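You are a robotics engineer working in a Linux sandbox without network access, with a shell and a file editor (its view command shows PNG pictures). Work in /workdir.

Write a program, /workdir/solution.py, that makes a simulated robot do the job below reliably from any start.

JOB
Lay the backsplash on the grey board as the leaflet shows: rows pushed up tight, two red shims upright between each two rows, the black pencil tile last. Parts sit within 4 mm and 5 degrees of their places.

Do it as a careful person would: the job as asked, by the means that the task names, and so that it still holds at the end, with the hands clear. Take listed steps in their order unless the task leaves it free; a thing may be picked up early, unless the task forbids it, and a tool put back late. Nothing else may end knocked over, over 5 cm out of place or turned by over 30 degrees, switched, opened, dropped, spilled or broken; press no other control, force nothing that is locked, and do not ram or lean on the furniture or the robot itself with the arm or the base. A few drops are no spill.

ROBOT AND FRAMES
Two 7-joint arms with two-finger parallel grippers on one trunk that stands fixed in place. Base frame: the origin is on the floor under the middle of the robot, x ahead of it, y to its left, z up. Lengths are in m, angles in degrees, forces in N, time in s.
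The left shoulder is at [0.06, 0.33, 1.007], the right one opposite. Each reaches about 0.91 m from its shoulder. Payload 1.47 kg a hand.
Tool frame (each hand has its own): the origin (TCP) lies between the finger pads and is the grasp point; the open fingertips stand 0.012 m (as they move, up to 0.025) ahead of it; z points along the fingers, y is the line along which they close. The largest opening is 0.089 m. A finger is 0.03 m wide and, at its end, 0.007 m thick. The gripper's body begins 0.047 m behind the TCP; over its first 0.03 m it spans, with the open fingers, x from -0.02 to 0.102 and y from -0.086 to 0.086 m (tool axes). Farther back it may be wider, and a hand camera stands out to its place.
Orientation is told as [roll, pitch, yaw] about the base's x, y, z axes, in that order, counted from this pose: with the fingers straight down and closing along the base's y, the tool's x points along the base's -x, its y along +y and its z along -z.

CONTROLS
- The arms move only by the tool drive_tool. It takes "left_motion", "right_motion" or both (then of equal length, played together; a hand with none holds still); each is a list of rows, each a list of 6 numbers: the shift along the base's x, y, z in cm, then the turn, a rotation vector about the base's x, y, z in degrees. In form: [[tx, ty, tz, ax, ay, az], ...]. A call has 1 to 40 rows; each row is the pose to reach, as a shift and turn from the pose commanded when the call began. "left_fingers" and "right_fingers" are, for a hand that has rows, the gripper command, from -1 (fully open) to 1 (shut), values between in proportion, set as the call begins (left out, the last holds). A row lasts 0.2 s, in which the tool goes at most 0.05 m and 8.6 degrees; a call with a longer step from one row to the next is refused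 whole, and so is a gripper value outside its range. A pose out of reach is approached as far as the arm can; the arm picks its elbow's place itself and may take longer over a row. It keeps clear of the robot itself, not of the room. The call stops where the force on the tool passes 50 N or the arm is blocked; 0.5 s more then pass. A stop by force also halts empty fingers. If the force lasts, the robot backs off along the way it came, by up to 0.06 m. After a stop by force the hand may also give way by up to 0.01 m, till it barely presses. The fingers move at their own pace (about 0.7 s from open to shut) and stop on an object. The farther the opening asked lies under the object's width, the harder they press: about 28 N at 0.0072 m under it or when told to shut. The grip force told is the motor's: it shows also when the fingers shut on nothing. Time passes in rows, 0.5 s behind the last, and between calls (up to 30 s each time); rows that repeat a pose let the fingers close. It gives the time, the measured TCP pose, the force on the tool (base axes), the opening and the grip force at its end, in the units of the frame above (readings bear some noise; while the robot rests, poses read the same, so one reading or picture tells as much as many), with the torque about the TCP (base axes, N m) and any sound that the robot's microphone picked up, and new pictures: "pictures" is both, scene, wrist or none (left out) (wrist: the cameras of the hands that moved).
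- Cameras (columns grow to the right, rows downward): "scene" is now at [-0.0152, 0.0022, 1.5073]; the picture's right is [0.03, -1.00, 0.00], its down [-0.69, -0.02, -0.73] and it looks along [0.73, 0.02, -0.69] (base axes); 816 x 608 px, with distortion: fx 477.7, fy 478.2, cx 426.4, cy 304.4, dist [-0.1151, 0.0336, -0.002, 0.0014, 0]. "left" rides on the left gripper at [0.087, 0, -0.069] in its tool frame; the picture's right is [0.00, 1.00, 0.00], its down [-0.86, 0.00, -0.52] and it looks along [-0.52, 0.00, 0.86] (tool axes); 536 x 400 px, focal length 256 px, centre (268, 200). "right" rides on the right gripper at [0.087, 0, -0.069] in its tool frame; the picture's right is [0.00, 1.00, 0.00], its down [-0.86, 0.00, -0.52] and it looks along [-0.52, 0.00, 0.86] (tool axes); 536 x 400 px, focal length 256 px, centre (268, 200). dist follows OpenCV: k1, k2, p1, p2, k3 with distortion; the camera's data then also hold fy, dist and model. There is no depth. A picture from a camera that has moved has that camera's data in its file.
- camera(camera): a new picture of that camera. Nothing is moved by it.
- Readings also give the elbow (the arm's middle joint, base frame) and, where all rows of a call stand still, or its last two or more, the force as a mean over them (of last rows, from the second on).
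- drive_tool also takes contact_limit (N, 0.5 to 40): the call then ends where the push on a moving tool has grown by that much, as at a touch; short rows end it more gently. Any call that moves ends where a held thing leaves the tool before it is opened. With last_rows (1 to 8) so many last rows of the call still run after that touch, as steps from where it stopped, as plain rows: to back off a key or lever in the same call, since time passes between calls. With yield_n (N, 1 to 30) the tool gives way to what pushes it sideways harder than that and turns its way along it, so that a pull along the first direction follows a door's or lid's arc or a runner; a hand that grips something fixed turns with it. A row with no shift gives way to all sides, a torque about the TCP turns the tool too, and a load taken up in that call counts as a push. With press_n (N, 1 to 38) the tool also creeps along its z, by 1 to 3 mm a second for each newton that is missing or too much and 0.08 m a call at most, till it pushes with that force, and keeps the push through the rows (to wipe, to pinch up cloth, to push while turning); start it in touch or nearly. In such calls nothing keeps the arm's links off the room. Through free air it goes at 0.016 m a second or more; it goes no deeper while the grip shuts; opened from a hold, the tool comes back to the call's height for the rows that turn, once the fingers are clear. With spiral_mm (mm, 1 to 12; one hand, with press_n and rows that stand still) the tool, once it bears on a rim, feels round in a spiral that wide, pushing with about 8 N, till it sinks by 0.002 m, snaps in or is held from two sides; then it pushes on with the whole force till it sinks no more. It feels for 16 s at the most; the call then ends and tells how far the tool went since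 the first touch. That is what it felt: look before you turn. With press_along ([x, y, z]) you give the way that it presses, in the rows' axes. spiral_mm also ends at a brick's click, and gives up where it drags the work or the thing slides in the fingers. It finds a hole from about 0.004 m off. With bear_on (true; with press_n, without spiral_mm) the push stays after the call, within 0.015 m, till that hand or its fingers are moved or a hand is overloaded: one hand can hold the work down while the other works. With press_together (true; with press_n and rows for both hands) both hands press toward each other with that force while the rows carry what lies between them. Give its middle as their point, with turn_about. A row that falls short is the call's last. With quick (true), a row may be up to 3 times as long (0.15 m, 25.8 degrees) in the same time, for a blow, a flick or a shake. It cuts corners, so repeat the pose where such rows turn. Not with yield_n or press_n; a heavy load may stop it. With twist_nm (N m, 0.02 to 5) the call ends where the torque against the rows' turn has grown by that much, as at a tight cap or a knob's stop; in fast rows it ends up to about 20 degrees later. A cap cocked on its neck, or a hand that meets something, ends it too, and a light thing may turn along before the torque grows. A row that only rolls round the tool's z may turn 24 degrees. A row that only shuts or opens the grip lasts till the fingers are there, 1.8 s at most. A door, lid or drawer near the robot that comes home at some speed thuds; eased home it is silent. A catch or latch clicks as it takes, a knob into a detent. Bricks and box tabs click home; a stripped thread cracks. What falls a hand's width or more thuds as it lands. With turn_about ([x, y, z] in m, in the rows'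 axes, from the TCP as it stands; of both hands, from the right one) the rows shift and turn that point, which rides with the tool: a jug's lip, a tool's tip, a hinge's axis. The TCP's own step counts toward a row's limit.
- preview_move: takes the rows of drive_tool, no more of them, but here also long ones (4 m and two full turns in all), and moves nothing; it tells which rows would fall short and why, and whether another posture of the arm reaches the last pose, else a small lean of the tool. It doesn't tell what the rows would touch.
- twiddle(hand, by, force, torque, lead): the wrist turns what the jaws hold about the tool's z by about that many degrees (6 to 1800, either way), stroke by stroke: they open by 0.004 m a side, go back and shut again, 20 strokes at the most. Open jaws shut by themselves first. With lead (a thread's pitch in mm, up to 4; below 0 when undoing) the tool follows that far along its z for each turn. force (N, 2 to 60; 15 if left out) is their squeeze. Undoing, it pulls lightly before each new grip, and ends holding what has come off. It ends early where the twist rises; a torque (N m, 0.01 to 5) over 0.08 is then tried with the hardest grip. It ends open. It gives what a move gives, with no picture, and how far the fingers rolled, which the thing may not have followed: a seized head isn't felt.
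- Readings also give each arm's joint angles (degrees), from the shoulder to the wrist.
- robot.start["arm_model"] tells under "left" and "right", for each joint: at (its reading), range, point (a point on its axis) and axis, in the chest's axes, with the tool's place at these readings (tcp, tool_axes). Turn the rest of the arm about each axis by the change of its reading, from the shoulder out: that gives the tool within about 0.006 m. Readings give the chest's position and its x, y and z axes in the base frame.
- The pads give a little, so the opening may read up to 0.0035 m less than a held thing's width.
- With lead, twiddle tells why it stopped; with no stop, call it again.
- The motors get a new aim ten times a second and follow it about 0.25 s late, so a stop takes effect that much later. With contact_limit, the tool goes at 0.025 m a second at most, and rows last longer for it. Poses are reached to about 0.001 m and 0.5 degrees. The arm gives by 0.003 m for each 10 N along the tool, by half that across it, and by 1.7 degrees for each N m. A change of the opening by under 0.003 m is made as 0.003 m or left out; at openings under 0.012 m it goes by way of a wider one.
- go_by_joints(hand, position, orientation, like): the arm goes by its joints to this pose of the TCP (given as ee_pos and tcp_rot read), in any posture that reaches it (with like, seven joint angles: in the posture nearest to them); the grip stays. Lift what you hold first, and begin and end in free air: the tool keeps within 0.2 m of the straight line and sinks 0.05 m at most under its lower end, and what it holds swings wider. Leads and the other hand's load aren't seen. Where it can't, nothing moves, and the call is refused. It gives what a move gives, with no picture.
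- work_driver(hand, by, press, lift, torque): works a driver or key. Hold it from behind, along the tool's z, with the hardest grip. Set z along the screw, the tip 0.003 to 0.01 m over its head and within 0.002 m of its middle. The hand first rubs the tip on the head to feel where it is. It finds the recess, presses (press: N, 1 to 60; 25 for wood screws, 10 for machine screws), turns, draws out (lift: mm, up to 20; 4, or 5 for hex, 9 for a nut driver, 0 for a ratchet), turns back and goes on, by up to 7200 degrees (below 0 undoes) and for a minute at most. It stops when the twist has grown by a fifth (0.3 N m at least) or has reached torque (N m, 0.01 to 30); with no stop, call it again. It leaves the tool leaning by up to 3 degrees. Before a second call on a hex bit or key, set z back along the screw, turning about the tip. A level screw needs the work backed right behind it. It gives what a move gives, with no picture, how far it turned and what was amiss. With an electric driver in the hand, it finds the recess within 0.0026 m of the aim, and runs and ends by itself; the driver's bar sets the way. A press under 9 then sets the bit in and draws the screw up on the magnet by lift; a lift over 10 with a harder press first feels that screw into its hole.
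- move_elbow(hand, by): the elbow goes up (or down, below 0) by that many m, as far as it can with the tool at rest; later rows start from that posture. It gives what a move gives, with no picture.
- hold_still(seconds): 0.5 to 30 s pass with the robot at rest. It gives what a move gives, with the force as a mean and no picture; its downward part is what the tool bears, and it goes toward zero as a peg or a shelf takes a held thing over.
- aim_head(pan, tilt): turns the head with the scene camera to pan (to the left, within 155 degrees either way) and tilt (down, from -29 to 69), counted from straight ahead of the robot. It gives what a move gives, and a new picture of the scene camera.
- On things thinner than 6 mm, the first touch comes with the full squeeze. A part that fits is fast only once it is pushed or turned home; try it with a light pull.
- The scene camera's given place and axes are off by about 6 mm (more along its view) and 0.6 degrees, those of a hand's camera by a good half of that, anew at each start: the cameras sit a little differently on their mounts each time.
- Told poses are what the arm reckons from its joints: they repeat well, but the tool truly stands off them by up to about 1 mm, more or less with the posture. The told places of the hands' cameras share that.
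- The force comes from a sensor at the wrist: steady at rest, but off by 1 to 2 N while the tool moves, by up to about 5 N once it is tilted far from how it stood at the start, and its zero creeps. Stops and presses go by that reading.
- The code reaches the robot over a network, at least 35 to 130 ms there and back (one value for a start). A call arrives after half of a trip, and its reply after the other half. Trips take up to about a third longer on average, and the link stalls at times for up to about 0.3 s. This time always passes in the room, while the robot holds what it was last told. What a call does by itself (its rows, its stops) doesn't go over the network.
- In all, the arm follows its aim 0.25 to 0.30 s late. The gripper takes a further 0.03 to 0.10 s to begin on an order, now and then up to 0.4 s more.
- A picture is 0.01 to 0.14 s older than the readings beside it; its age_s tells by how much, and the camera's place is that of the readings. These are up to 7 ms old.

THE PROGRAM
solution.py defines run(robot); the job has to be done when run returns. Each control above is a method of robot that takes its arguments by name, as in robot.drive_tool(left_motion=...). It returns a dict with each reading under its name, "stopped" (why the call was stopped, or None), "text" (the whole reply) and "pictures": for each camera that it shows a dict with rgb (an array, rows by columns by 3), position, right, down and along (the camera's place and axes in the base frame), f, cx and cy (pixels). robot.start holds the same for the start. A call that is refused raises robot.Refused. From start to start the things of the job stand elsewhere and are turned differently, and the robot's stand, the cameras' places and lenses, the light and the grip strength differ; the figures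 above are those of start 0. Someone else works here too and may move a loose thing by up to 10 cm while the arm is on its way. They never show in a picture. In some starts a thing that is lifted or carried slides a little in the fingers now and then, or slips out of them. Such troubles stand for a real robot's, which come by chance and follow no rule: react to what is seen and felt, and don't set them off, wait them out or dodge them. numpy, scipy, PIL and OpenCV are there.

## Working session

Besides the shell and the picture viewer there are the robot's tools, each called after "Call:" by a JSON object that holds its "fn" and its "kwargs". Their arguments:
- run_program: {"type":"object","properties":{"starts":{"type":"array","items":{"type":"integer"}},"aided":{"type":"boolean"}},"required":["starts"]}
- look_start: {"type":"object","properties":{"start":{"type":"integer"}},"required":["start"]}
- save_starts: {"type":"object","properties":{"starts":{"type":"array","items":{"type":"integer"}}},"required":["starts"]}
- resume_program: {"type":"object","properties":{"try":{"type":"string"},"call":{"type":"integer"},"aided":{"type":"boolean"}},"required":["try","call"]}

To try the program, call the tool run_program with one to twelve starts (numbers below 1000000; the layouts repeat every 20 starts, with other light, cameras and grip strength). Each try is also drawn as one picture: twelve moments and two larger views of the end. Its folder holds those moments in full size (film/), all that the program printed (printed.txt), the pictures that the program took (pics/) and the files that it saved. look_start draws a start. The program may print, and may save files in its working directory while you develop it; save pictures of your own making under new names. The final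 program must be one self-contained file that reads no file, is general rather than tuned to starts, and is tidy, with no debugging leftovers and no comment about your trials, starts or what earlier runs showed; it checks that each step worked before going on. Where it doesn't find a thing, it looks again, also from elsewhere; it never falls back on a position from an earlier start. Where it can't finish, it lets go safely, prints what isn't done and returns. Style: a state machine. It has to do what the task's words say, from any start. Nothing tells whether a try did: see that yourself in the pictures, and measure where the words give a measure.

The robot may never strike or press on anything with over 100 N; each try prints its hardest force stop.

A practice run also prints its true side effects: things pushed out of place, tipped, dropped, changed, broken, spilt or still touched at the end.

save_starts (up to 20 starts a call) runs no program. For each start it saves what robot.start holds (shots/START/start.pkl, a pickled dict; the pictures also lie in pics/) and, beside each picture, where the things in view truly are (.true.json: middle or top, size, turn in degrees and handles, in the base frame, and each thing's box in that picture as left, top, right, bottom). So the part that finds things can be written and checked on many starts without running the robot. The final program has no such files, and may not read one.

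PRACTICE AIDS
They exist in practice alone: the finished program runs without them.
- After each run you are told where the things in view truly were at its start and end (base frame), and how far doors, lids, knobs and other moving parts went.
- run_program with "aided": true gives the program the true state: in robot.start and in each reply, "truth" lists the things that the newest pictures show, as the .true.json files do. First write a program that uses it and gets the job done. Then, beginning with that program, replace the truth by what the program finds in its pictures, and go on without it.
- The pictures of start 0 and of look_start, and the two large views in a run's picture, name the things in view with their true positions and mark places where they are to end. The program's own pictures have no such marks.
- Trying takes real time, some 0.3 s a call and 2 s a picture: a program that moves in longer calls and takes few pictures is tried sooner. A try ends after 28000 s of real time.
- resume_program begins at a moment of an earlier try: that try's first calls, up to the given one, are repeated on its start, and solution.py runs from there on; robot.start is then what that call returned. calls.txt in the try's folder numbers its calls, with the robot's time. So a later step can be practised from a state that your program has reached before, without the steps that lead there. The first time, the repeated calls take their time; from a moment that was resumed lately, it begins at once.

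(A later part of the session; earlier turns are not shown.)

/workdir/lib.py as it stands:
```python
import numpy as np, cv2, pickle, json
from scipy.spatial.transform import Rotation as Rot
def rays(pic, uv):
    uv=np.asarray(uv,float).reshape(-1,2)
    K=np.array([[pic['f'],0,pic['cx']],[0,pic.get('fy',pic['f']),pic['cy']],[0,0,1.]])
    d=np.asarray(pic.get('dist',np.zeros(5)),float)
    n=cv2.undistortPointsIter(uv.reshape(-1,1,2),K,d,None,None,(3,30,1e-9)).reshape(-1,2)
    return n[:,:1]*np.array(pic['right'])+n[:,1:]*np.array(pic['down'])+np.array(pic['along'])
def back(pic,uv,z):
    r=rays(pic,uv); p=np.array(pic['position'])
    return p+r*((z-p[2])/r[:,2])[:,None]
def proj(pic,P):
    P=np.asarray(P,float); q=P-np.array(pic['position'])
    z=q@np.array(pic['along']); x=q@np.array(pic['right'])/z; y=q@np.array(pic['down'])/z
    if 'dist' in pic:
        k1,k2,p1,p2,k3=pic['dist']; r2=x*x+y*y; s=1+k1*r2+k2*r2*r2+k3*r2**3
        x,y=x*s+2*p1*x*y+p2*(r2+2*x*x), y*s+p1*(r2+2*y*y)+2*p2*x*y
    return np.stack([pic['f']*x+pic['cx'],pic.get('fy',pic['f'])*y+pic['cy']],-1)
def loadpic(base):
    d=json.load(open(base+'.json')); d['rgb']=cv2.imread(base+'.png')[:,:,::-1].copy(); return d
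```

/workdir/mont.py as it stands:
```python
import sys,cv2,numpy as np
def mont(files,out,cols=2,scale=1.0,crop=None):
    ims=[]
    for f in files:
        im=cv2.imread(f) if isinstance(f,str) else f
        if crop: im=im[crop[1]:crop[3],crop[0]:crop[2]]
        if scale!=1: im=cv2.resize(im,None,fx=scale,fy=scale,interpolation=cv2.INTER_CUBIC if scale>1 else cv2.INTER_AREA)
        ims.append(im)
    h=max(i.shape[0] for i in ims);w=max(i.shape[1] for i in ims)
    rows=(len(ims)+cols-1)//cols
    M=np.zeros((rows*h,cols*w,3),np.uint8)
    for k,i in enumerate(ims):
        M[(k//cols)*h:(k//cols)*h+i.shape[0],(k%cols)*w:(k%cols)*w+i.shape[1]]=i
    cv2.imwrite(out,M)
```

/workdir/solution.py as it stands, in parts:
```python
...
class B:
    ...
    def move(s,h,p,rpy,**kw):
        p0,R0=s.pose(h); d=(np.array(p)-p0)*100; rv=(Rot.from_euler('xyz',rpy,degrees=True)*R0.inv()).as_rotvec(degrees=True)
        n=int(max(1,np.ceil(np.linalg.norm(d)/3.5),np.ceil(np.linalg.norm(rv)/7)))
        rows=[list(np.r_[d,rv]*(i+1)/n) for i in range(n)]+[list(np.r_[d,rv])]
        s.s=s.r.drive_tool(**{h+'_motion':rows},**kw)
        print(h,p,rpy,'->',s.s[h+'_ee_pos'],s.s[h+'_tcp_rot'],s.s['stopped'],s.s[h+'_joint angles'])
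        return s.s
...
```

Call:
{"fn": "run_program", "kwargs": {"starts": [2], "aided": true}}

```text
start 2: the program ran to its end; ended at 34 s after 16 calls; force stops 0; side effects: none; picture: runs/003_start2/film.png
truly, at the start (base frame, m): white tile middle [0.361, 0.232, 0.745], turned 10.0 degrees; green tile middle [0.35, -0.29, 0.745], turned -2.0 degrees; blue half tile middle [0.47, -0.304, 0.745], turned -7.0 degrees; green half tile middle [0.468, 0.391, 0.745], turned -16.0 degrees; white tile middle [0.509, 0.312, 0.745], turned 4.0 degrees; white tile middle [0.349, 0.418, 0.745], turned 14.0 degrees; tile shim middle [0.615, 0.362, 0.764], turned -90.0 degrees; tile shim middle [0.615, -0.218, 0.764], turned -90.0 degrees; blue tile middle [0.514, -0.406, 0.745], turned -14.0 degrees; white tile middle [0.37, 0.313, 0.745], turned -8.0 degrees; green half tile middle [0.55, -0.31, 0.745], turned 12.0 degrees; tile shim middle [0.615, 0.3, 0.764], turned -90.0 degrees; tile shim middle [0.615, -0.28, 0.764], turned -90.0 degrees; white half tile middle [0.555, 0.384, 0.745], turned -8.0 degrees; blue tile middle [0.379, -0.408, 0.745], turned -32.0 degrees; white tile middle [0.533, 0.198, 0.745], turned 0.0 degrees
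truly, at the end (base frame, m): white tile middle [0.361, 0.232, 0.745], turned 10.0 degrees; green tile middle [0.35, -0.29, 0.745], turned -2.0 degrees; blue half tile middle [0.47, -0.304, 0.745], turned -7.0 degrees; green half tile middle [0.468, 0.391, 0.745], turned -16.0 degrees; white tile middle [0.509, 0.312, 0.745], turned 4.0 degrees; white tile middle [0.349, 0.418, 0.745], turned 14.0 degrees; tile shim middle [0.615, 0.362, 0.764], turned -90.0 degrees; tile shim middle [0.615, -0.218, 0.764], turned -90.0 degrees; blue tile middle [0.514, -0.406, 0.745], turned -14.0 degrees; white tile middle [0.37, 0.313, 0.745], turned -8.0 degrees; green half tile middle [0.55, -0.31, 0.745], turned 12.0 degrees; tile shim middle [0.615, 0.3, 0.764], turned -90.0 degrees; tile shim middle [0.615, -0.28, 0.764], turned -90.0 degrees; white half tile middle [0.555, 0.384, 0.745], turned -8.0 degrees; blue tile middle [0.379, -0.408, 0.745], turned -32.0 degrees; white tile middle [0.533, 0.198, 0.745], turned 0.0 degrees
the tool's z of: [360.0, -50.0]
chest position: [-0.0, -0.0, 1.0068]
chest axes: [[1.0, -0.0001, 0.0], [0.0001, 1.0, 0.0], [0.0, 0.0, 1.0]]
head pan, tilt: [0.8, 57.0]
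dict_keys(['stopped', 'text', 't', 'left_ee_pos', 'left_tcp_rot', 'left_ft_force', 'left_moment', 'left_grip_width', 'left_gripper_force', 'left_joint angles', 'left_elbow', 'right_ee_pos', 'right_tcp_rot', 'right_ft_force', 'right_moment', 'right_grip_width', 'right_gripper_force', 'right_joint angles', 'right_elbow', "right joints allow a turn about the tool's z of", 'chest position', 'chest axes', 'head pan, tilt', 'truth', 'pictures'])
right [0.5, -0.05, 1.0] [0, -20, 0] -> [0.5005, -0.0495, 0.9997] [-0.4, -19.7, 0.4] None [87.0, -3.2, -49.7, 119.1, -19.3, 48.7, -132.4]
right [0.64, -0.07, 0.95] [0, -50, 0] -> [0.6394, -0.0702, 0.9504] [0.1, -50.1, 0.0] None [82.2, 27.2, -63.1, 121.5, -36.6, -0.1, -111.3]
right [0.645, -0.08, 0.9] [0, -45, 0] -> [0.6454, -0.0805, 0.8998] [0.5, -45.3, -0.4] None [69.0, 28.9, -50.3, 120.4, -34.6, -1.2, -114.1]
right [0.645, -0.0, 0.9] [0, -45, 0] -> [0.6444, 0.0006, 0.9] [-0.2, -44.8, 0.0] None [69.3, 33.1, -42.9, 110.0, -31.3, 8.7, -111.7]
right [0.645, 0.08, 0.9] [0, -45, 0] -> [0.6447, 0.0799, 0.9002] [-0.2, -44.8, 0.1] None [69.4, 40.1, -37.7, 96.7, -25.0, 17.7, -112.4]
right [0.665, 0.08, 1.0] [0, -50, 0] -> [0.6658, 0.0794, 1.0007] [0.5, -50.2, -0.4] None [70.7, 34.7, -40.9, 91.7, -25.7, 23.1, -116.2]
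right [0.665, 0.0, 1.0] [0, -50, 0] -> [0.6644, 0.0001, 0.9991] [-0.3, -50.2, 0.2] None [71.5, 26.2, -46.1, 105.3, -33.2, 15.3, -115.2]
right [0.665, -0.08, 1.0] [0, -50, 0] -> [0.6653, -0.0793, 0.9996] [-0.3, -49.8, 0.4] None [70.7, 19.5, -51.8, 115.0, -37.2, 8.5, -118.5]
right [0.55, -0.1, 0.95] [0, 0, 0] -> [0.5498, -0.1001, 0.9507] [-0.1, 0.0, 0.0] None [48.6, 15.8, -26.2, 101.5, 7.6, 64.5, -160.1]
right [0.6, -0.28, 0.82] [0, 0, 0] -> [0.6006, -0.28, 0.8197] [0.3, 0.1, 0.0] None [6.4, 24.4, -1.3, 110.2, 1.2, 45.5, -175.6]
right [0.62, -0.28, 0.82] [0, -30, 0] -> [0.6191, -0.2801, 0.8199] [0.0, -30.1, 0.0] None [10.2, 19.7, -7.8, 132.6, -21.2, -2.3, -155.1]
right [0.42, -0.16, 0.82] [0, 0, 0] -> [0.4202, -0.1601, 0.8206] [-0.3, -0.1, 0.0] None [14.9, 1.2, 10.5, 142.8, -0.9, 36.0, -153.9]
right [0.42, -0.16, 0.82] [0, 0, -60] -> [0.4207, -0.1602, 0.8198] [0.0, 0.0, -60.1] None [15.4, 1.3, 9.7, 142.9, -0.3, 35.8, -94.5]
right [0.35, -0.45, 1.05] [0, 0, 0] -> [0.3495, -0.45, 1.0499] [0.4, 0.0, 0.0] None [32.1, -44.9, -37.9, 131.3, -25.3, 87.2, -175.5]
```

View /workdir/runs/003_start2/film.png

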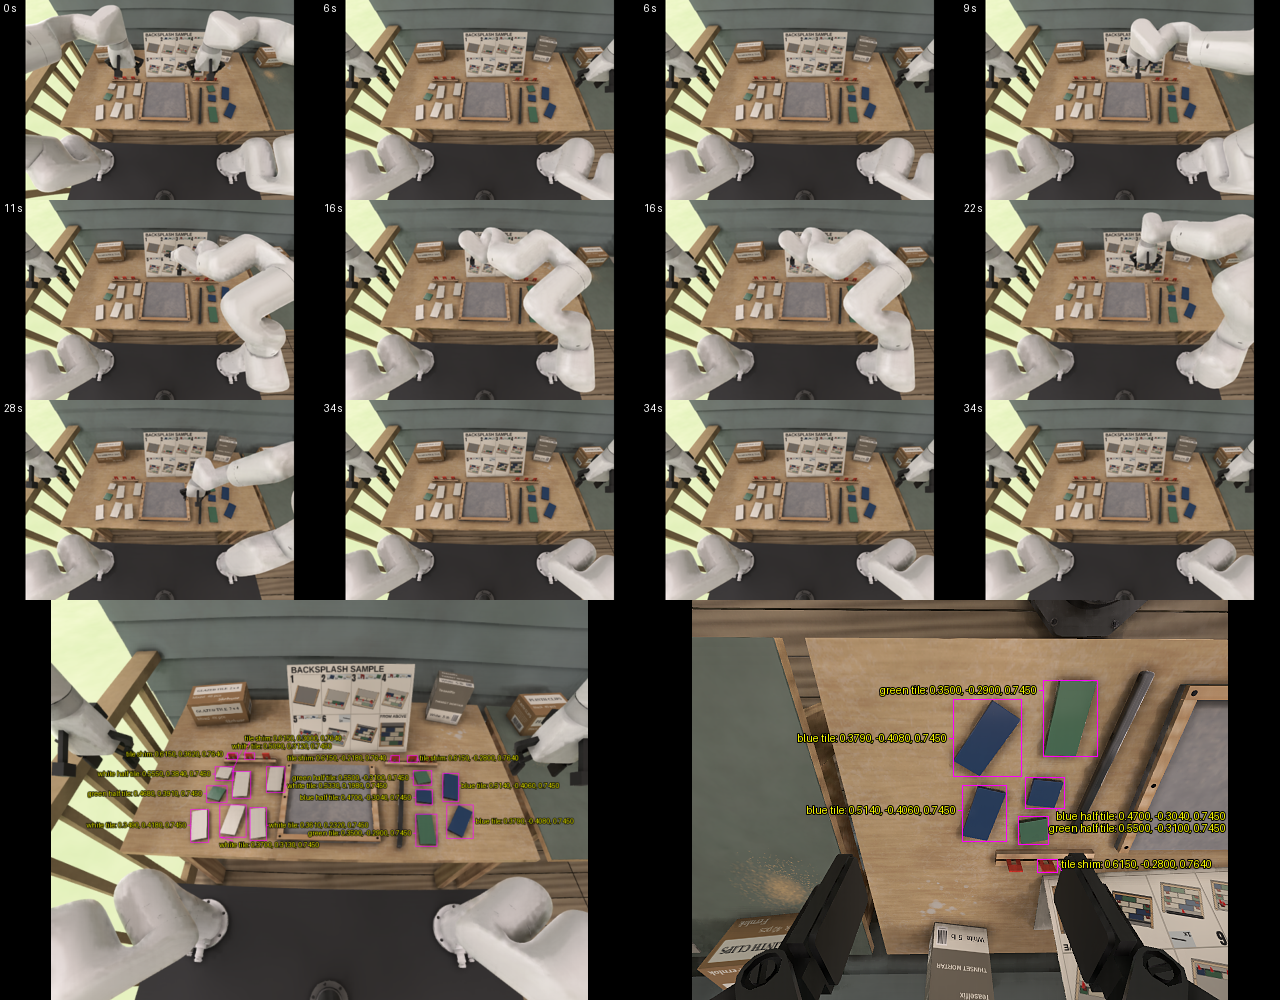

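```bash
cd /workdir; ls runs/003_start2 runs/003_start2/*/; cat runs/003_start2/calls.txt | cut -c1-200|head -5; head -30 runs/003_start2/printed.txt
```

```text
runs/003_start2:
calls.txt
film
film.png
pics
printed.txt
solution.py

runs/003_start2/film/:
00_0s.png
01_6s.png
02_6s.png
03_9s.png
04_11s.png
05_16s.png
06_16s.png
07_22s.png
08_28s.png
09_34s.png
10_34s.png
11_34s.png

runs/003_start2/pics/:
000_left.json
000_left.png
000_right.json
000_right.png
000_scene.json
000_scene.png
002_scene.json
002_scene.png
003_right.json
003_right.png
003_scene.json
003_scene.png
004_right.json
004_right.png
004_scene.json
004_scene.png
005_right.json
005_right.png
006_right.json
006_right.png
007_right.json
007_right.png
008_right.json
008_right.png
010_right.json
010_right.png
011_right.json
011_right.png
012_right.json
012_right.png
014_right.json
014_right.png
015_right.json
015_right.png
016_right.json
016_right.png
018_right.json
018_right.png
019_scene.json
019_scene.png
1 3.0 s drive_tool
2 5.6 s drive_tool
3 9.1 s drive_tool
4 10.9 s drive_tool
5 12.2 s drive_tool
left [0.35, 0.5, 1.05] [0, 0, 0] -> [0.3501, 0.5003, 1.0496] [-0.1, 0.0, -0.1] None [45.6, -54.4, -48.6, 126.5, -37.7, 94.9, -171.7]
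right [0.35, -0.45, 1.05] [0, 0, 0] -> [0.3499, -0.4502, 1.0501] [0.1, -0.1, -0.2] None [53.8, -59.9, -45.7, 129.3, -38.7, 98.5, -160.1]
t: 5.6
left_ee_pos: [0.35, 0.5007, 1.0498]
left_tcp_rot: [0.0, 0.0, -0.1]
left_ft_force: [-0.2, 0.4, -0.1]
left_moment: [-0.05, -0.03, 0.0]
left_grip_width: 0.0887
left_gripper_force: 0.0
left_joint angles: [45.5, -54.3, -48.6, 126.5, -37.7, 94.9, -171.8]
left_elbow: [-0.0653, 0.5129, 1.2058]
right_ee_pos: [0.3499, -0.4502, 1.0501]
right_tcp_rot: [0.1, -0.1, -0.2]
right_ft_force: [0.0, 0.0, -0.2]
right_moment: [0.01, 0.0, -0.01]
right_grip_width: 0.0887
right_gripper_force: 0.2
right_joint angles: [53.8, -59.9, -45.7, 129.3, -38.7, 98.5, -160.1]
right_elbow: [-0.0489, -0.5421, 1.1859]
right joints allow a turn about the tool's z of: [360.0, -50.0]
chest position: [-0.0, -0.0, 1.0068]
chest axes: [[1.0, -0.0001, 0.0], [0.0001, 1.0, 0.0], [0.0, 0.0, 1.0]]
head pan, tilt: [0.8, 57.0]
dict_keys(['stopped', 'text', 't', 'left_ee_pos', 'left_tcp_rot', 'left_ft_force', 'left_moment', 'left_grip_width', 'left_gripper_force', 'left_joint angles', 'left_elbow', 'right_ee_pos', 'right_tcp_rot', 'right_ft_force', 'right_moment', 'right_grip_width', 'right_gripper_force', 'right_joint angles', 'right_elbow', "right joints allow a turn about the tool's z of", 'chest position', 'chest axes', 'head pan, tilt', 'truth', 'pictures'])
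right [0.5, -0.05, 1.0] [0, -20, 0] -> [0.5005, -0.0495, 0.9997] [-0.4, -19.7, 0.4] None [87.0, -3.2, -49.7, 119.1, -19.3, 48.7, -132.4]
right [0.64, -0.07, 0.95] [0, -50, 0] -> [0.6394, -0.0702, 0.9504] [0.1, -50.1, 0.0] None [82.2, 27.2, -63.1, 121.5, -36.6, -0.1, -111.3]
right [0.645, -0.08, 0.9] [0, -45, 0] -> [0.6454, -0.0805, 0.8998] [0.5, -45.3, -0.4] None [69.0, 28.9, -50.3, 120.4, -34.6, -1.2, -114.1]
right [0.645, -0.0, 0.9] [0, -45, 0] -> [0.6444, 0.0006, 0.9] [-0.2, -44.8, 0.0] None [69.3, 33.1, -42.9, 110.0, -31.3, 8.7, -111.7]
right [0.645, 0.08, 0.9] [0, -45, 0] -> [0.6447, 0.0799, 0.9002] [-0.2, -44.8, 0.1] None [69.4, 40.1, -37.7, 96.7, -25.0, 17.7, -112.4]
right [0.665, 0.08, 1.0] [0, -50, 0] -> [0.6658, 0.0794, 1.0007] [0.5, -50.2, -0.4] None [70.7, 34.7, -40.9, 91.7, -25.7, 23.1, -116.2]
```

```bash
cd /workdir; python3 -c "
from mont import *
d='runs/003_start2/pics/'
mont([cv2.imread(d+f'{i:03d}_right.png')[::-1,::-1] for i in [7,6,5,8,10,11]],'v/a.png',2,1.5)
mont([cv2.imread(d+f'{i:03d}_right.png')[::-1,::-1] for i in [4,12,14,15,16,18]],'v/b.png',2,1.5)
"
```

```text
(no output)
```

View /workdir/v/a.png

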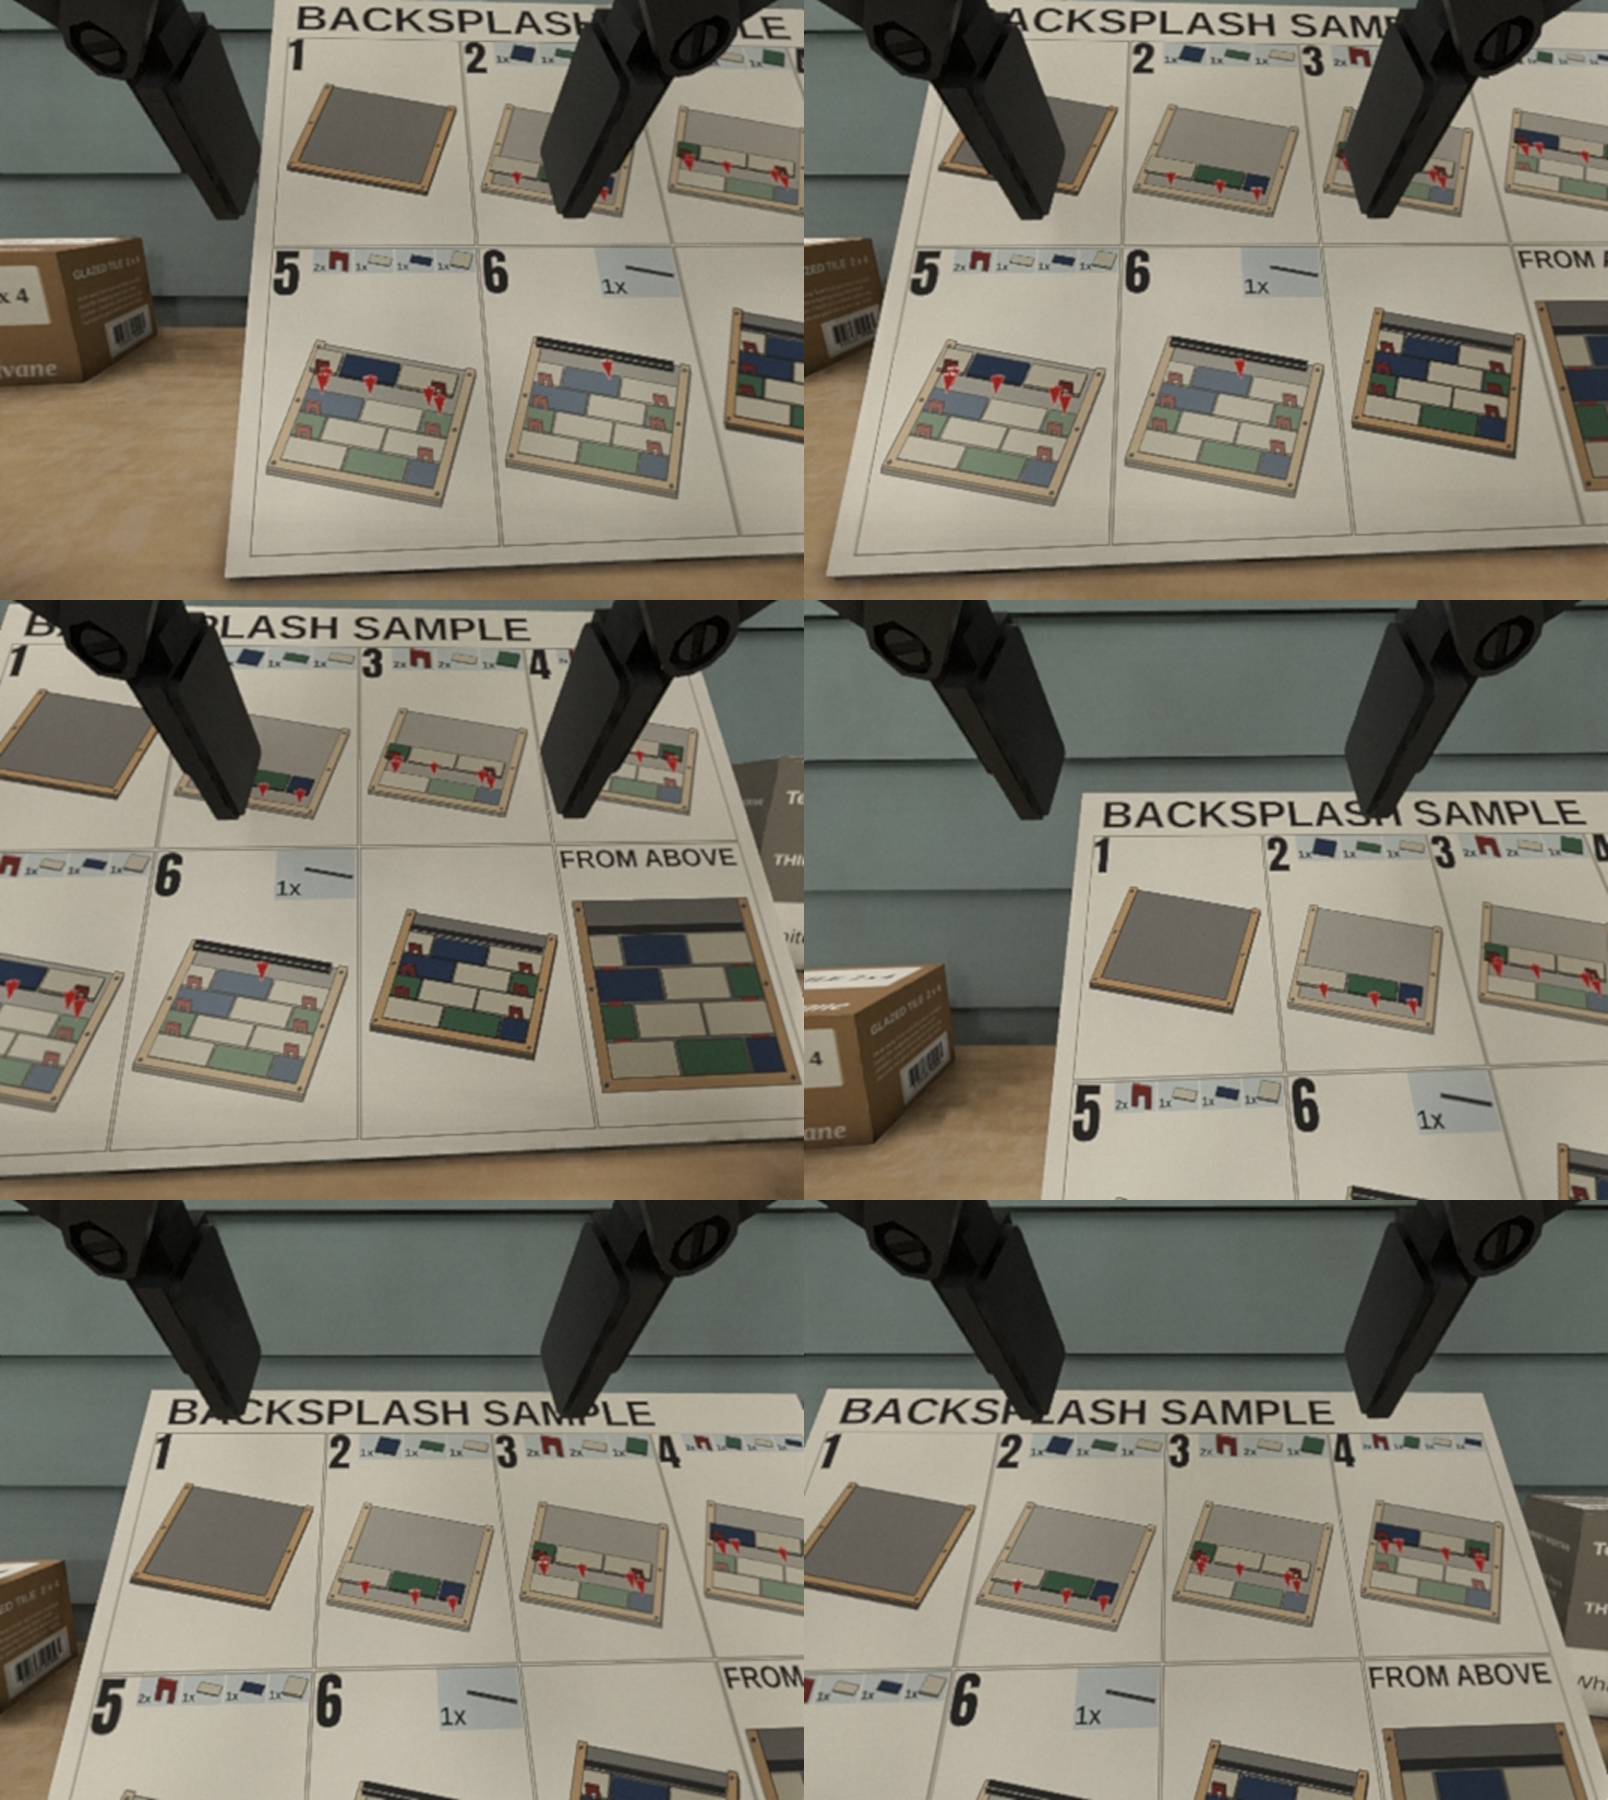

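View /workdir/v/b.png

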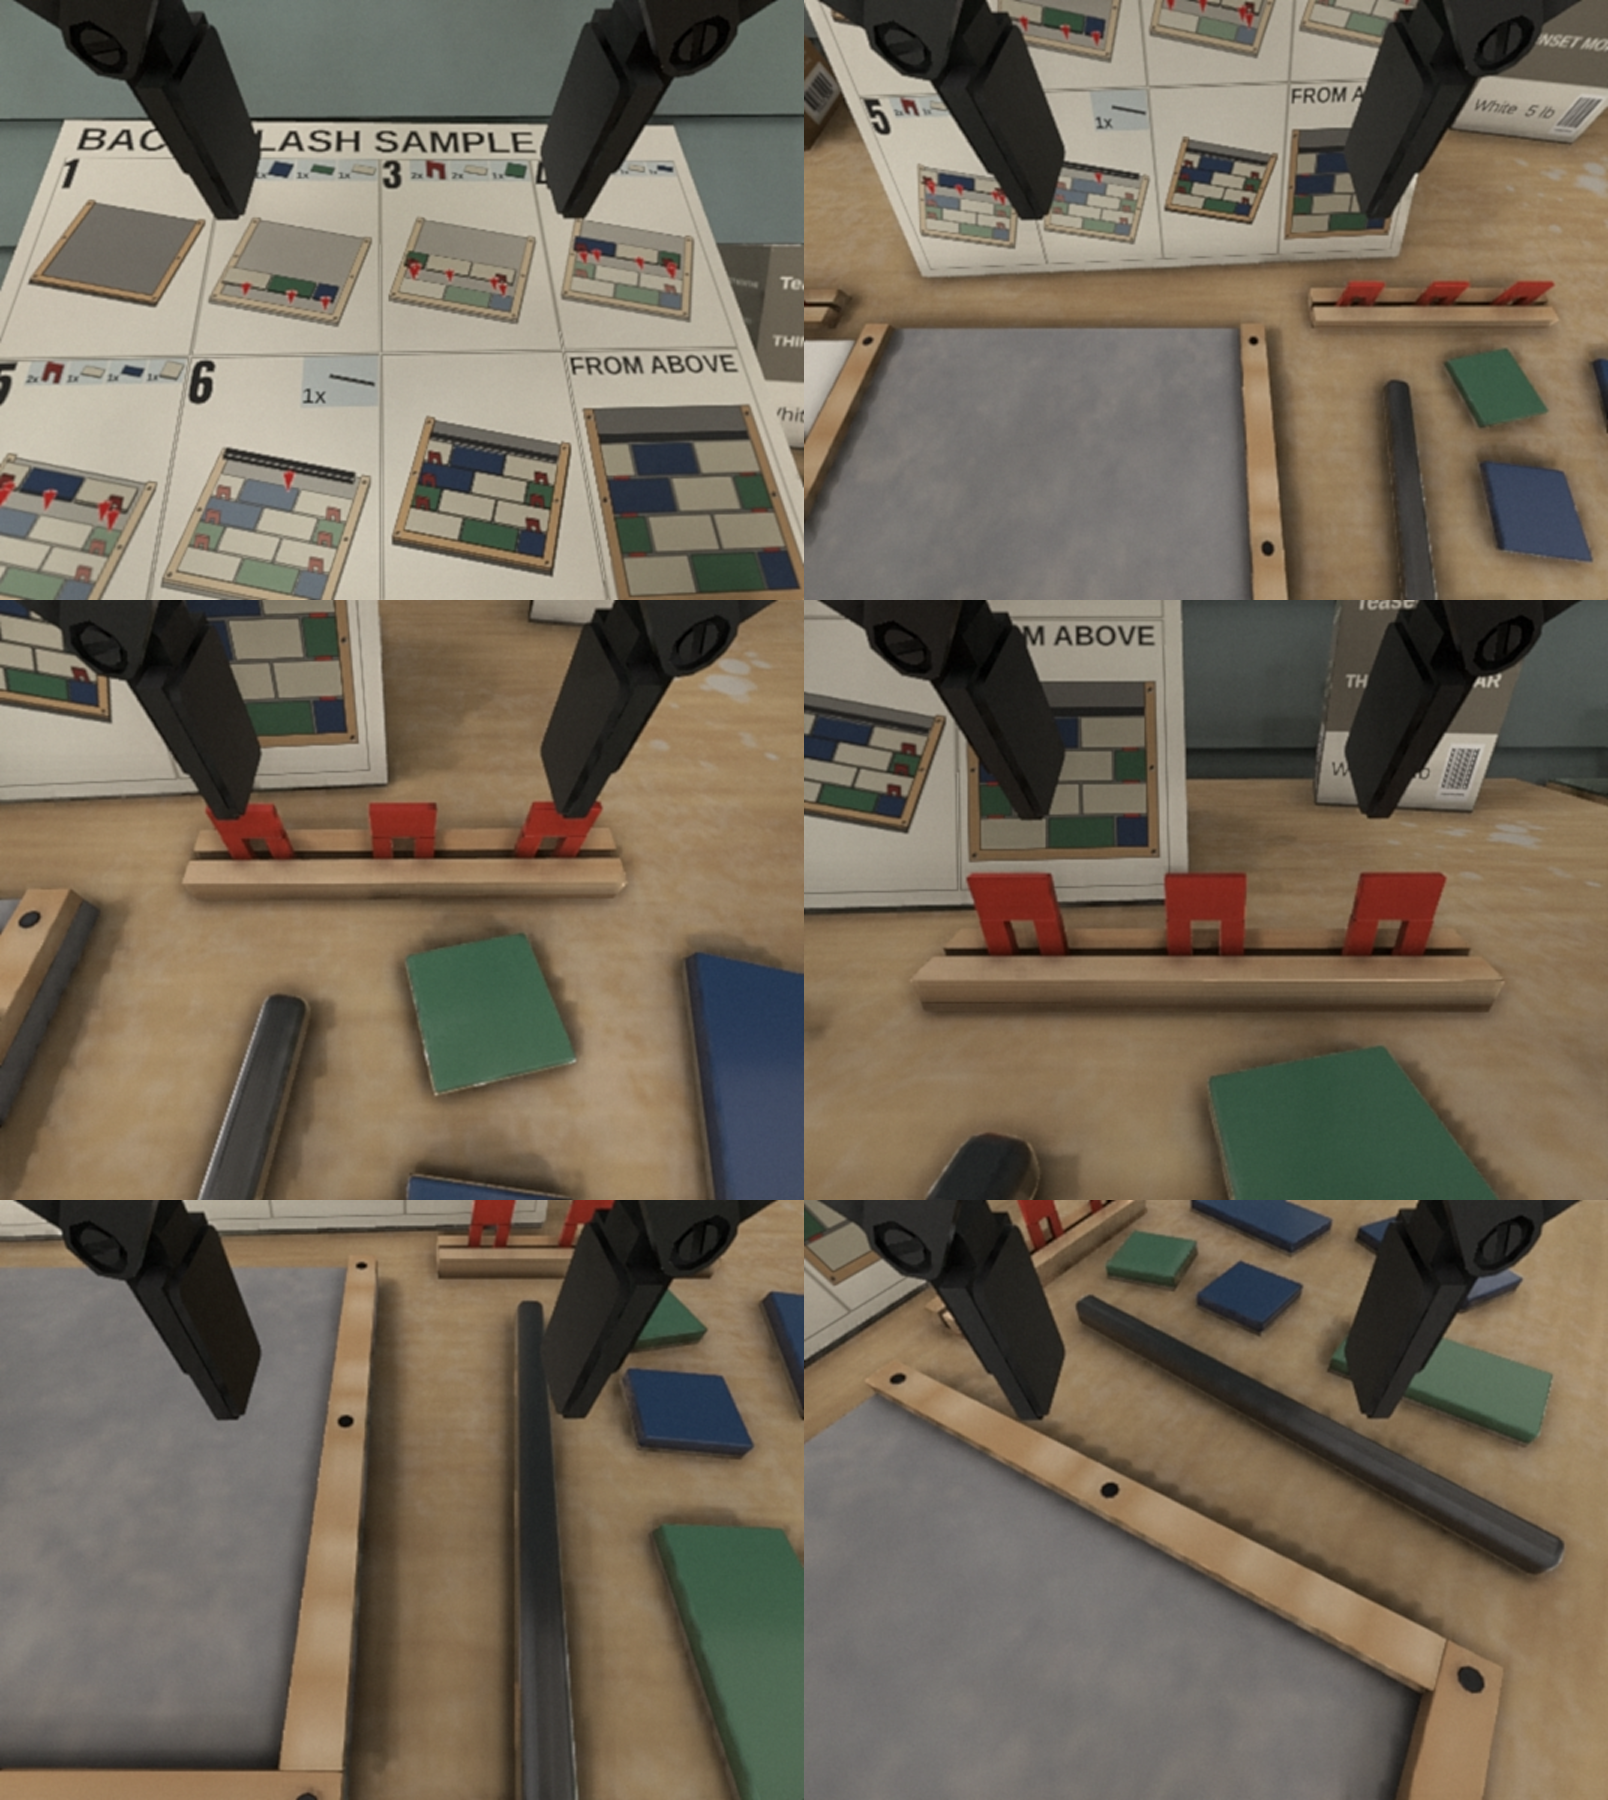

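```bash
cd /workdir; cat > tri.py <<'E'
from lib import *
def tri(pics,uvs):
    A=np.zeros((3,3));b=np.zeros(3)
    for p,uv in zip(pics,uvs):
        r=rays(p,uv)[0]; r/=np.linalg.norm(r); M=np.eye(3)-np.outer(r,r); A+=M; b+=M@np.array(p['position'])
    return np.linalg.solve(A,b)
if __name__=='__main__':
    d='runs/003_start2/pics/'
    a,b=loadpic(d+'005_right'),loadpic(d+'004_right')
    s=cv2.SIFT_create(); g=lambda p:cv2.resize(cv2.cvtColor(p['rgb'],cv2.COLOR_RGB2GRAY),None,fx=2,fy=2)
    ka,da=s.detectAndCompute(g(a),None);kb,db=s.detectAndCompute(g(b),None)
    m=[x for x,y in cv2.BFMatcher().knnMatch(da,db,k=2) if x.distance<0.7*y.distance]
    ua=np.array([ka[x.queryIdx].pt for x in m])/2; ub=np.array([kb[x.trainIdx].pt for x in m])/2
    k=np.linalg.norm(ua-ub,axis=1)>10; ua,ub=ua[k],ub[k]
    H,i=cv2.findHomography(ua,ub,cv2.RANSAC,1.0); i=i.ravel()>0
    P=np.array([tri([a,b],[u,v]) for u,v in zip(ua[i],ub[i])])
    c=P.mean(0); n=np.linalg.svd(P-c)[2][2]; print(len(P),c,n,np.std((P-c)@n))
    def hit(p,uv): r=rays(p,uv)[0]; o=np.array(p['position']); return o+r*((c-o)@n)/(r@n)
    print(hit(a,(535-680/1.5,399-(995-600)/1.5)),hit(a,(535-460/1.5,399-(985-600)/1.5)))
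E
python3 tri.py
```

```text
443 [ 0.73723924 -0.08180762  0.87151442] [ 0.86656753  0.03614163 -0.49774943] 0.000955762511486816
[ 0.70097493 -0.21293023  0.79885846] [ 0.70023681 -0.10863626  0.80514622]
```

```bash
cd /workdir; python3 - <<'E'
s=open('solution.py').read()
head=s[:s.index('def run')]
open('head.py','w').write(head)
open('solution.py','w').write(head+'''
def touch(b,h,x,y,z0,z1,yaw=0,f=None):
    kw={} if f is None else {h+'_fingers':f}
    b.move(h,[x,y,z0],[0,0,yaw],**kw)
    b.s=b.r.drive_tool(**{h+'_motion':[[0]*6]*3})
    n=int((z0-z1)/0.001)
    f0=np.array(b.s[h+'_ft_force'])
    b.s=b.r.drive_tool(**{h+'_motion':[[0,0,-0.1*(i+1),0,0,0] for i in range(n)]},contact_limit=3)
    print('TOUCH',x,y,f,b.s[h+'_ee_pos'],b.s[h+'_grip_width'],np.array(b.s[h+'_ft_force'])-f0,b.s['stopped'],b.s['t'])
    b.move(h,[x,y,z0],[0,0,yaw])
def run(robot):
    b=B(robot)
    b.move('left',[0.35,0.5,1.05],[0,0,0])
    b.move('right',[0.6,-0.2,0.95],[0,-50,0])
    for y in (-0.213,-0.2,-0.11,0.0,0.1):
        b.move('right',[0.72,y,0.895],[0,-60,0],pictures='wrist')
    b.move('right',[0.6,0,0.95],[0,-50,0])
    b.move('right',[0.45,0,0.85],[0,0,0])
    for f in (-1,-0.5,-0.12,0.3,0.6,0.9,1):
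        touch(b,'right',0.45,0.0,0.795,0.758,0,f)
    b.move('right',[0.45,0,0.81],[0,0,0],pictures='wrist')
    b.move('right',[0.45,-0.128,0.81],[0,0,0])
    touch(b,'right',0.4,-0.13,0.805,0.77,0,1)
    b.move('right',[0.305,0,0.81],[0,0,0])
    touch(b,'right',0.305,0,0.805,0.77,0,1)
    touch(b,'right',0.305,0.1,0.805,0.77,0,1)
    b.move('right',[0.26,0.1,0.81],[0,0,0])
    touch(b,'right',0.26,0.1,0.785,0.75,0,1)
    b.move('right',[0.26,0.1,0.83],[0,0,0])
    b.move('right',[0.45,-0.2,0.83],[0,0,0],pictures='wrist')
    touch(b,'right',0.45,-0.212,0.8,0.765,90,1)
    b.move('right',[0.45,-0.2,0.9],[0,0,0],right_fingers=-1)
    for p,r in (([0.42,-0.1,0.9],[0,15,0]),([0.45,0.0,0.95],[0,20,0]),([0.5,0.1,0.9],[0,15,0]),([0.55,-0.1,0.9],[0,15,0]),([0.5,0,1.0],[0,15,0]),([0.5,-0.25,0.95],[0,15,0])):
        b.move('right',p,r,pictures='wrist')
''')
E
```

```text
(no output)
```

Call:
{"fn": "run_program", "kwargs": {"starts": [2]}}

```text
start 2: the program ran to its end; ended at 151 s after 70 calls; force stops 0; side effects: none; picture: runs/004_start2/film.png
truly, at the start (base frame, m): white tile middle [0.361, 0.232, 0.745], turned 10.0 degrees; green tile middle [0.35, -0.29, 0.745], turned -2.0 degrees; blue half tile middle [0.47, -0.304, 0.745], turned -7.0 degrees; green half tile middle [0.468, 0.391, 0.745], turned -16.0 degrees; white tile middle [0.509, 0.312, 0.745], turned 4.0 degrees; white tile middle [0.349, 0.418, 0.745], turned 14.0 degrees; tile shim middle [0.615, 0.362, 0.764], turned -90.0 degrees; tile shim middle [0.615, -0.218, 0.764], turned -90.0 degrees; blue tile middle [0.514, -0.406, 0.745], turned -14.0 degrees; white tile middle [0.37, 0.313, 0.745], turned -8.0 degrees; green half tile middle [0.55, -0.31, 0.745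], turned 12.0 degrees; tile shim middle [0.615, 0.3, 0.764], turned -90.0 degrees; tile shim middle [0.615, -0.28, 0.764], turned -90.0 degrees; white half tile middle [0.555, 0.384, 0.745], turned -8.0 degrees; blue tile middle [0.379, -0.408, 0.745], turned -32.0 degrees; white tile middle [0.533, 0.198, 0.745], turned 0.0 degrees
truly, at the end (base frame, m): white tile middle [0.361, 0.232, 0.745], turned 10.0 degrees; green tile middle [0.35, -0.29, 0.745], turned -2.0 degrees; blue half tile middle [0.47, -0.304, 0.745], turned -7.0 degrees; green half tile middle [0.468, 0.391, 0.745], turned -16.0 degrees; white tile middle [0.509, 0.312, 0.745], turned 4.0 degrees; white tile middle [0.349, 0.418, 0.745], turned 14.0 degrees; tile shim middle [0.615, 0.362, 0.764], turned -90.0 degrees; tile shim middle [0.615, -0.218, 0.764], turned -90.0 degrees; blue tile middle [0.514, -0.406, 0.745], turned -14.0 degrees; white tile middle [0.37, 0.313, 0.745], turned -8.0 degrees; green half tile middle [0.55, -0.31, 0.745], turned 12.0 degrees; tile shim middle [0.615, 0.3, 0.764], turned -90.0 degrees; tile shim middle [0.615, -0.28, 0.764], turned -90.0 degrees; white half tile middle [0.555, 0.384, 0.745], turned -8.0 degrees; blue tile middle [0.379, -0.408, 0.745], turned -32.0 degrees; white tile middle [0.533, 0.198, 0.745], turned 0.0 degrees
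n the row's line, as far along as the tool got 108.7
right [0.305, 0.1, 0.805] [0, 0, 0] -> [0.3047, 0.0993, 0.8051] [0.1, 0.0, 0.0] None [41.8, 19.3, 18.9, 122.5, -9.5, 39.5, -113.0]
right [0.26, 0.1, 0.81] [0, 0, 0] -> [0.2607, 0.1, 0.8103] [0.1, 0.0, 0.1] None [44.0, 15.7, 21.1, 126.9, -8.9, 38.7, -108.7]
right [0.26, 0.1, 0.785] [0, 0, 0] -> [0.259, 0.1003, 0.7848] [-0.3, 0.0, 0.0] None [45.0, 19.2, 20.1, 127.1, -11.5, 35.6, -106.5]
TOUCH 0.26 0.1 1 [0.2597, 0.1007, 0.7648] 0.0 [-0.3 -0.3  0.4] stopped in row 23 (right hand): the force on the tool changed by as much as was asked; the commanded pose now lies on the row's line, as far along as the tool got 118.3
right [0.26, 0.1, 0.785] [0, 0, 0] -> [0.2596, 0.0994, 0.7848] [0.2, 0.0, 0.0] None [44.2, 19.0, 20.7, 127.7, -11.5, 34.8, -106.8]
right [0.26, 0.1, 0.83] [0, 0, 0] -> [0.2605, 0.1004, 0.8297] [-0.2, 0.0, 0.0] None [42.6, 13.5, 22.9, 125.9, -7.9, 42.0, -109.2]
right [0.45, -0.2, 0.83] [0, 0, 0] -> [0.45, -0.2003, 0.8304] [0.3, 0.0, 0.0] None [14.7, 1.8, 3.6, 140.0, 0.3, 38.2, -161.9]
right [0.45, -0.212, 0.8] [0, 0, 90] -> [0.4496, -0.209, 0.8073] [0.2, 0.0, 65.4] None [-63.5, 97.0, 100.0, 133.8, -88.0, 102.1, -175.5]
TOUCH 0.45 -0.212 1 [0.4497, -0.2108, 0.7804] 0.0 [-0.1  0.2  0.6] stopped in row 30 (right hand): the force on the tool changed by as much as was asked; the commanded pose now lies on the row's line, as far along as the tool got 136.2
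right [0.45, -0.212, 0.8] [0, 0, 90] -> [0.4497, -0.2106, 0.7805] [0.0, 0.3, 64.9] None [-65.1, 90.3, 93.5, 134.5, -87.8, 93.0, -175.5]
right [0.45, -0.2, 0.9] [0, 0, 0] -> [0.4501, -0.1998, 0.9002] [-0.1, -0.2, -0.1] None [-62.4, 79.6, 108.5, 128.8, -70.4, 97.5, -110.5]
right [0.42, -0.1, 0.9] [0, 15, 0] -> [0.4196, -0.1003, 0.8997] [0.1, 15.0, 0.0] None [-41.8, 77.3, 102.9, 114.0, -58.4, 100.0, -103.3]
right [0.45, 0.0, 0.95] [0, 20, 0] -> [0.4498, 0.0005, 0.9502] [-0.1, 20.1, 0.0] None [-17.6, 71.4, 98.6, 85.6, -52.1, 105.6, -104.8]
right [0.5, 0.1, 0.9] [0, 15, 0] -> [0.5007, 0.0993, 0.9] [-0.2, 15.3, 0.0] None [5.5, 73.5, 87.8, 60.5, -60.3, 102.2, -111.3]
right [0.55, -0.1, 0.9] [0, 15, 0] -> [0.55, -0.1006, 0.8996] [0.4, 14.9, 0.0] None [-27.8, 73.9, 94.3, 84.1, -61.2, 103.2, -120.1]
right [0.5, 0, 1.0] [0, 15, 0] -> [0.4993, 0.0013, 1.0006] [0.0, 14.8, 0.0] None [-11.4, 65.0, 96.9, 71.2, -53.8, 109.8, -111.8]
right [0.5, -0.25, 0.95] [0, 15, 0] -> [0.5005, -0.2506, 0.9494] [0.0, 14.8, 0.0] None [-54.7, 74.2, 106.7, 102.3, -58.2, 111.0, -124.4]
```

```bash
cd /workdir; grep TOUCH runs/004_start2/printed.txt | sed 's/stopped in row/row/; s/(right hand).*got//' ; ls runs/004_start2/pics/*.png | xargs -n1 basename | tr '\n' ' '; python3 -c "
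from mont import *
import glob
f=sorted(glob.glob('runs/004_start2/pics/*right.png'))[1:]
mont([cv2.imread(x)[::-1,::-1] for x in f[:4]],'v/a.png',2,1.6)
mont([cv2.imread(x)[::-1,::-1] for x in f[7:]],'v/b.png',3,1)
"
```

```text
TOUCH 0.45 0.0 -1 [0.4507, -0.0007, 0.7637] 0.0887 [0.  0.1 0.4] row 34  27.1
TOUCH 0.45 0.0 -0.5 [0.4505, 0.0007, 0.7708] 0.0668 [0.1 0.1 0.6] row 27  36.4
TOUCH 0.45 0.0 -0.12 [0.4508, 0.0006, 0.7741] 0.05 [0.1 0.3 0.4] row 24  45.1
TOUCH 0.45 0.0 0.3 [0.4508, 0.0003, 0.7761] 0.0308 [-0.1 -0.1  0.6] row 22  53.5
TOUCH 0.45 0.0 0.6 [0.4508, 0.0001, 0.7767] 0.018 [ 0.1 -0.4  0.7] row 21  61.4
TOUCH 0.45 0.0 0.9 [0.4504, -0.0004, 0.7761] 0.0041 [ 0.2 -0.1  0.5] row 21  69.5
TOUCH 0.45 0.0 1 [0.4509, 0.0004, 0.7755] 0.0 [ 0.  -0.3  0.8] row 22  77.7
TOUCH 0.4 -0.13 1 [0.4002, -0.1299, 0.7835] 0.0 [ 0.  -0.1  0.3] row 24  89.2
TOUCH 0.305 0 1 [0.3051, 0.0004, 0.7836] 0.0 [0.1 0.  0. ] row 24  99.6
TOUCH 0.305 0.1 1 [0.3051, 0.0998, 0.7835] 0.0 [0.3 0.  0.3] row 23  108.7
TOUCH 0.26 0.1 1 [0.2597, 0.1007, 0.7648] 0.0 [-0.3 -0.3  0.4] row 23  118.3
TOUCH 0.45 -0.212 1 [0.4497, -0.2108, 0.7804] 0.0 [-0.1  0.2  0.6] row 30  136.2
000_left.png 000_right.png 000_scene.png 004_right.png 005_right.png 006_right.png 007_right.png 009_right.png 048_right.png 075_right.png 083_right.png 084_right.png 085_right.png 087_right.png 088_right.png 089_right.png 
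```

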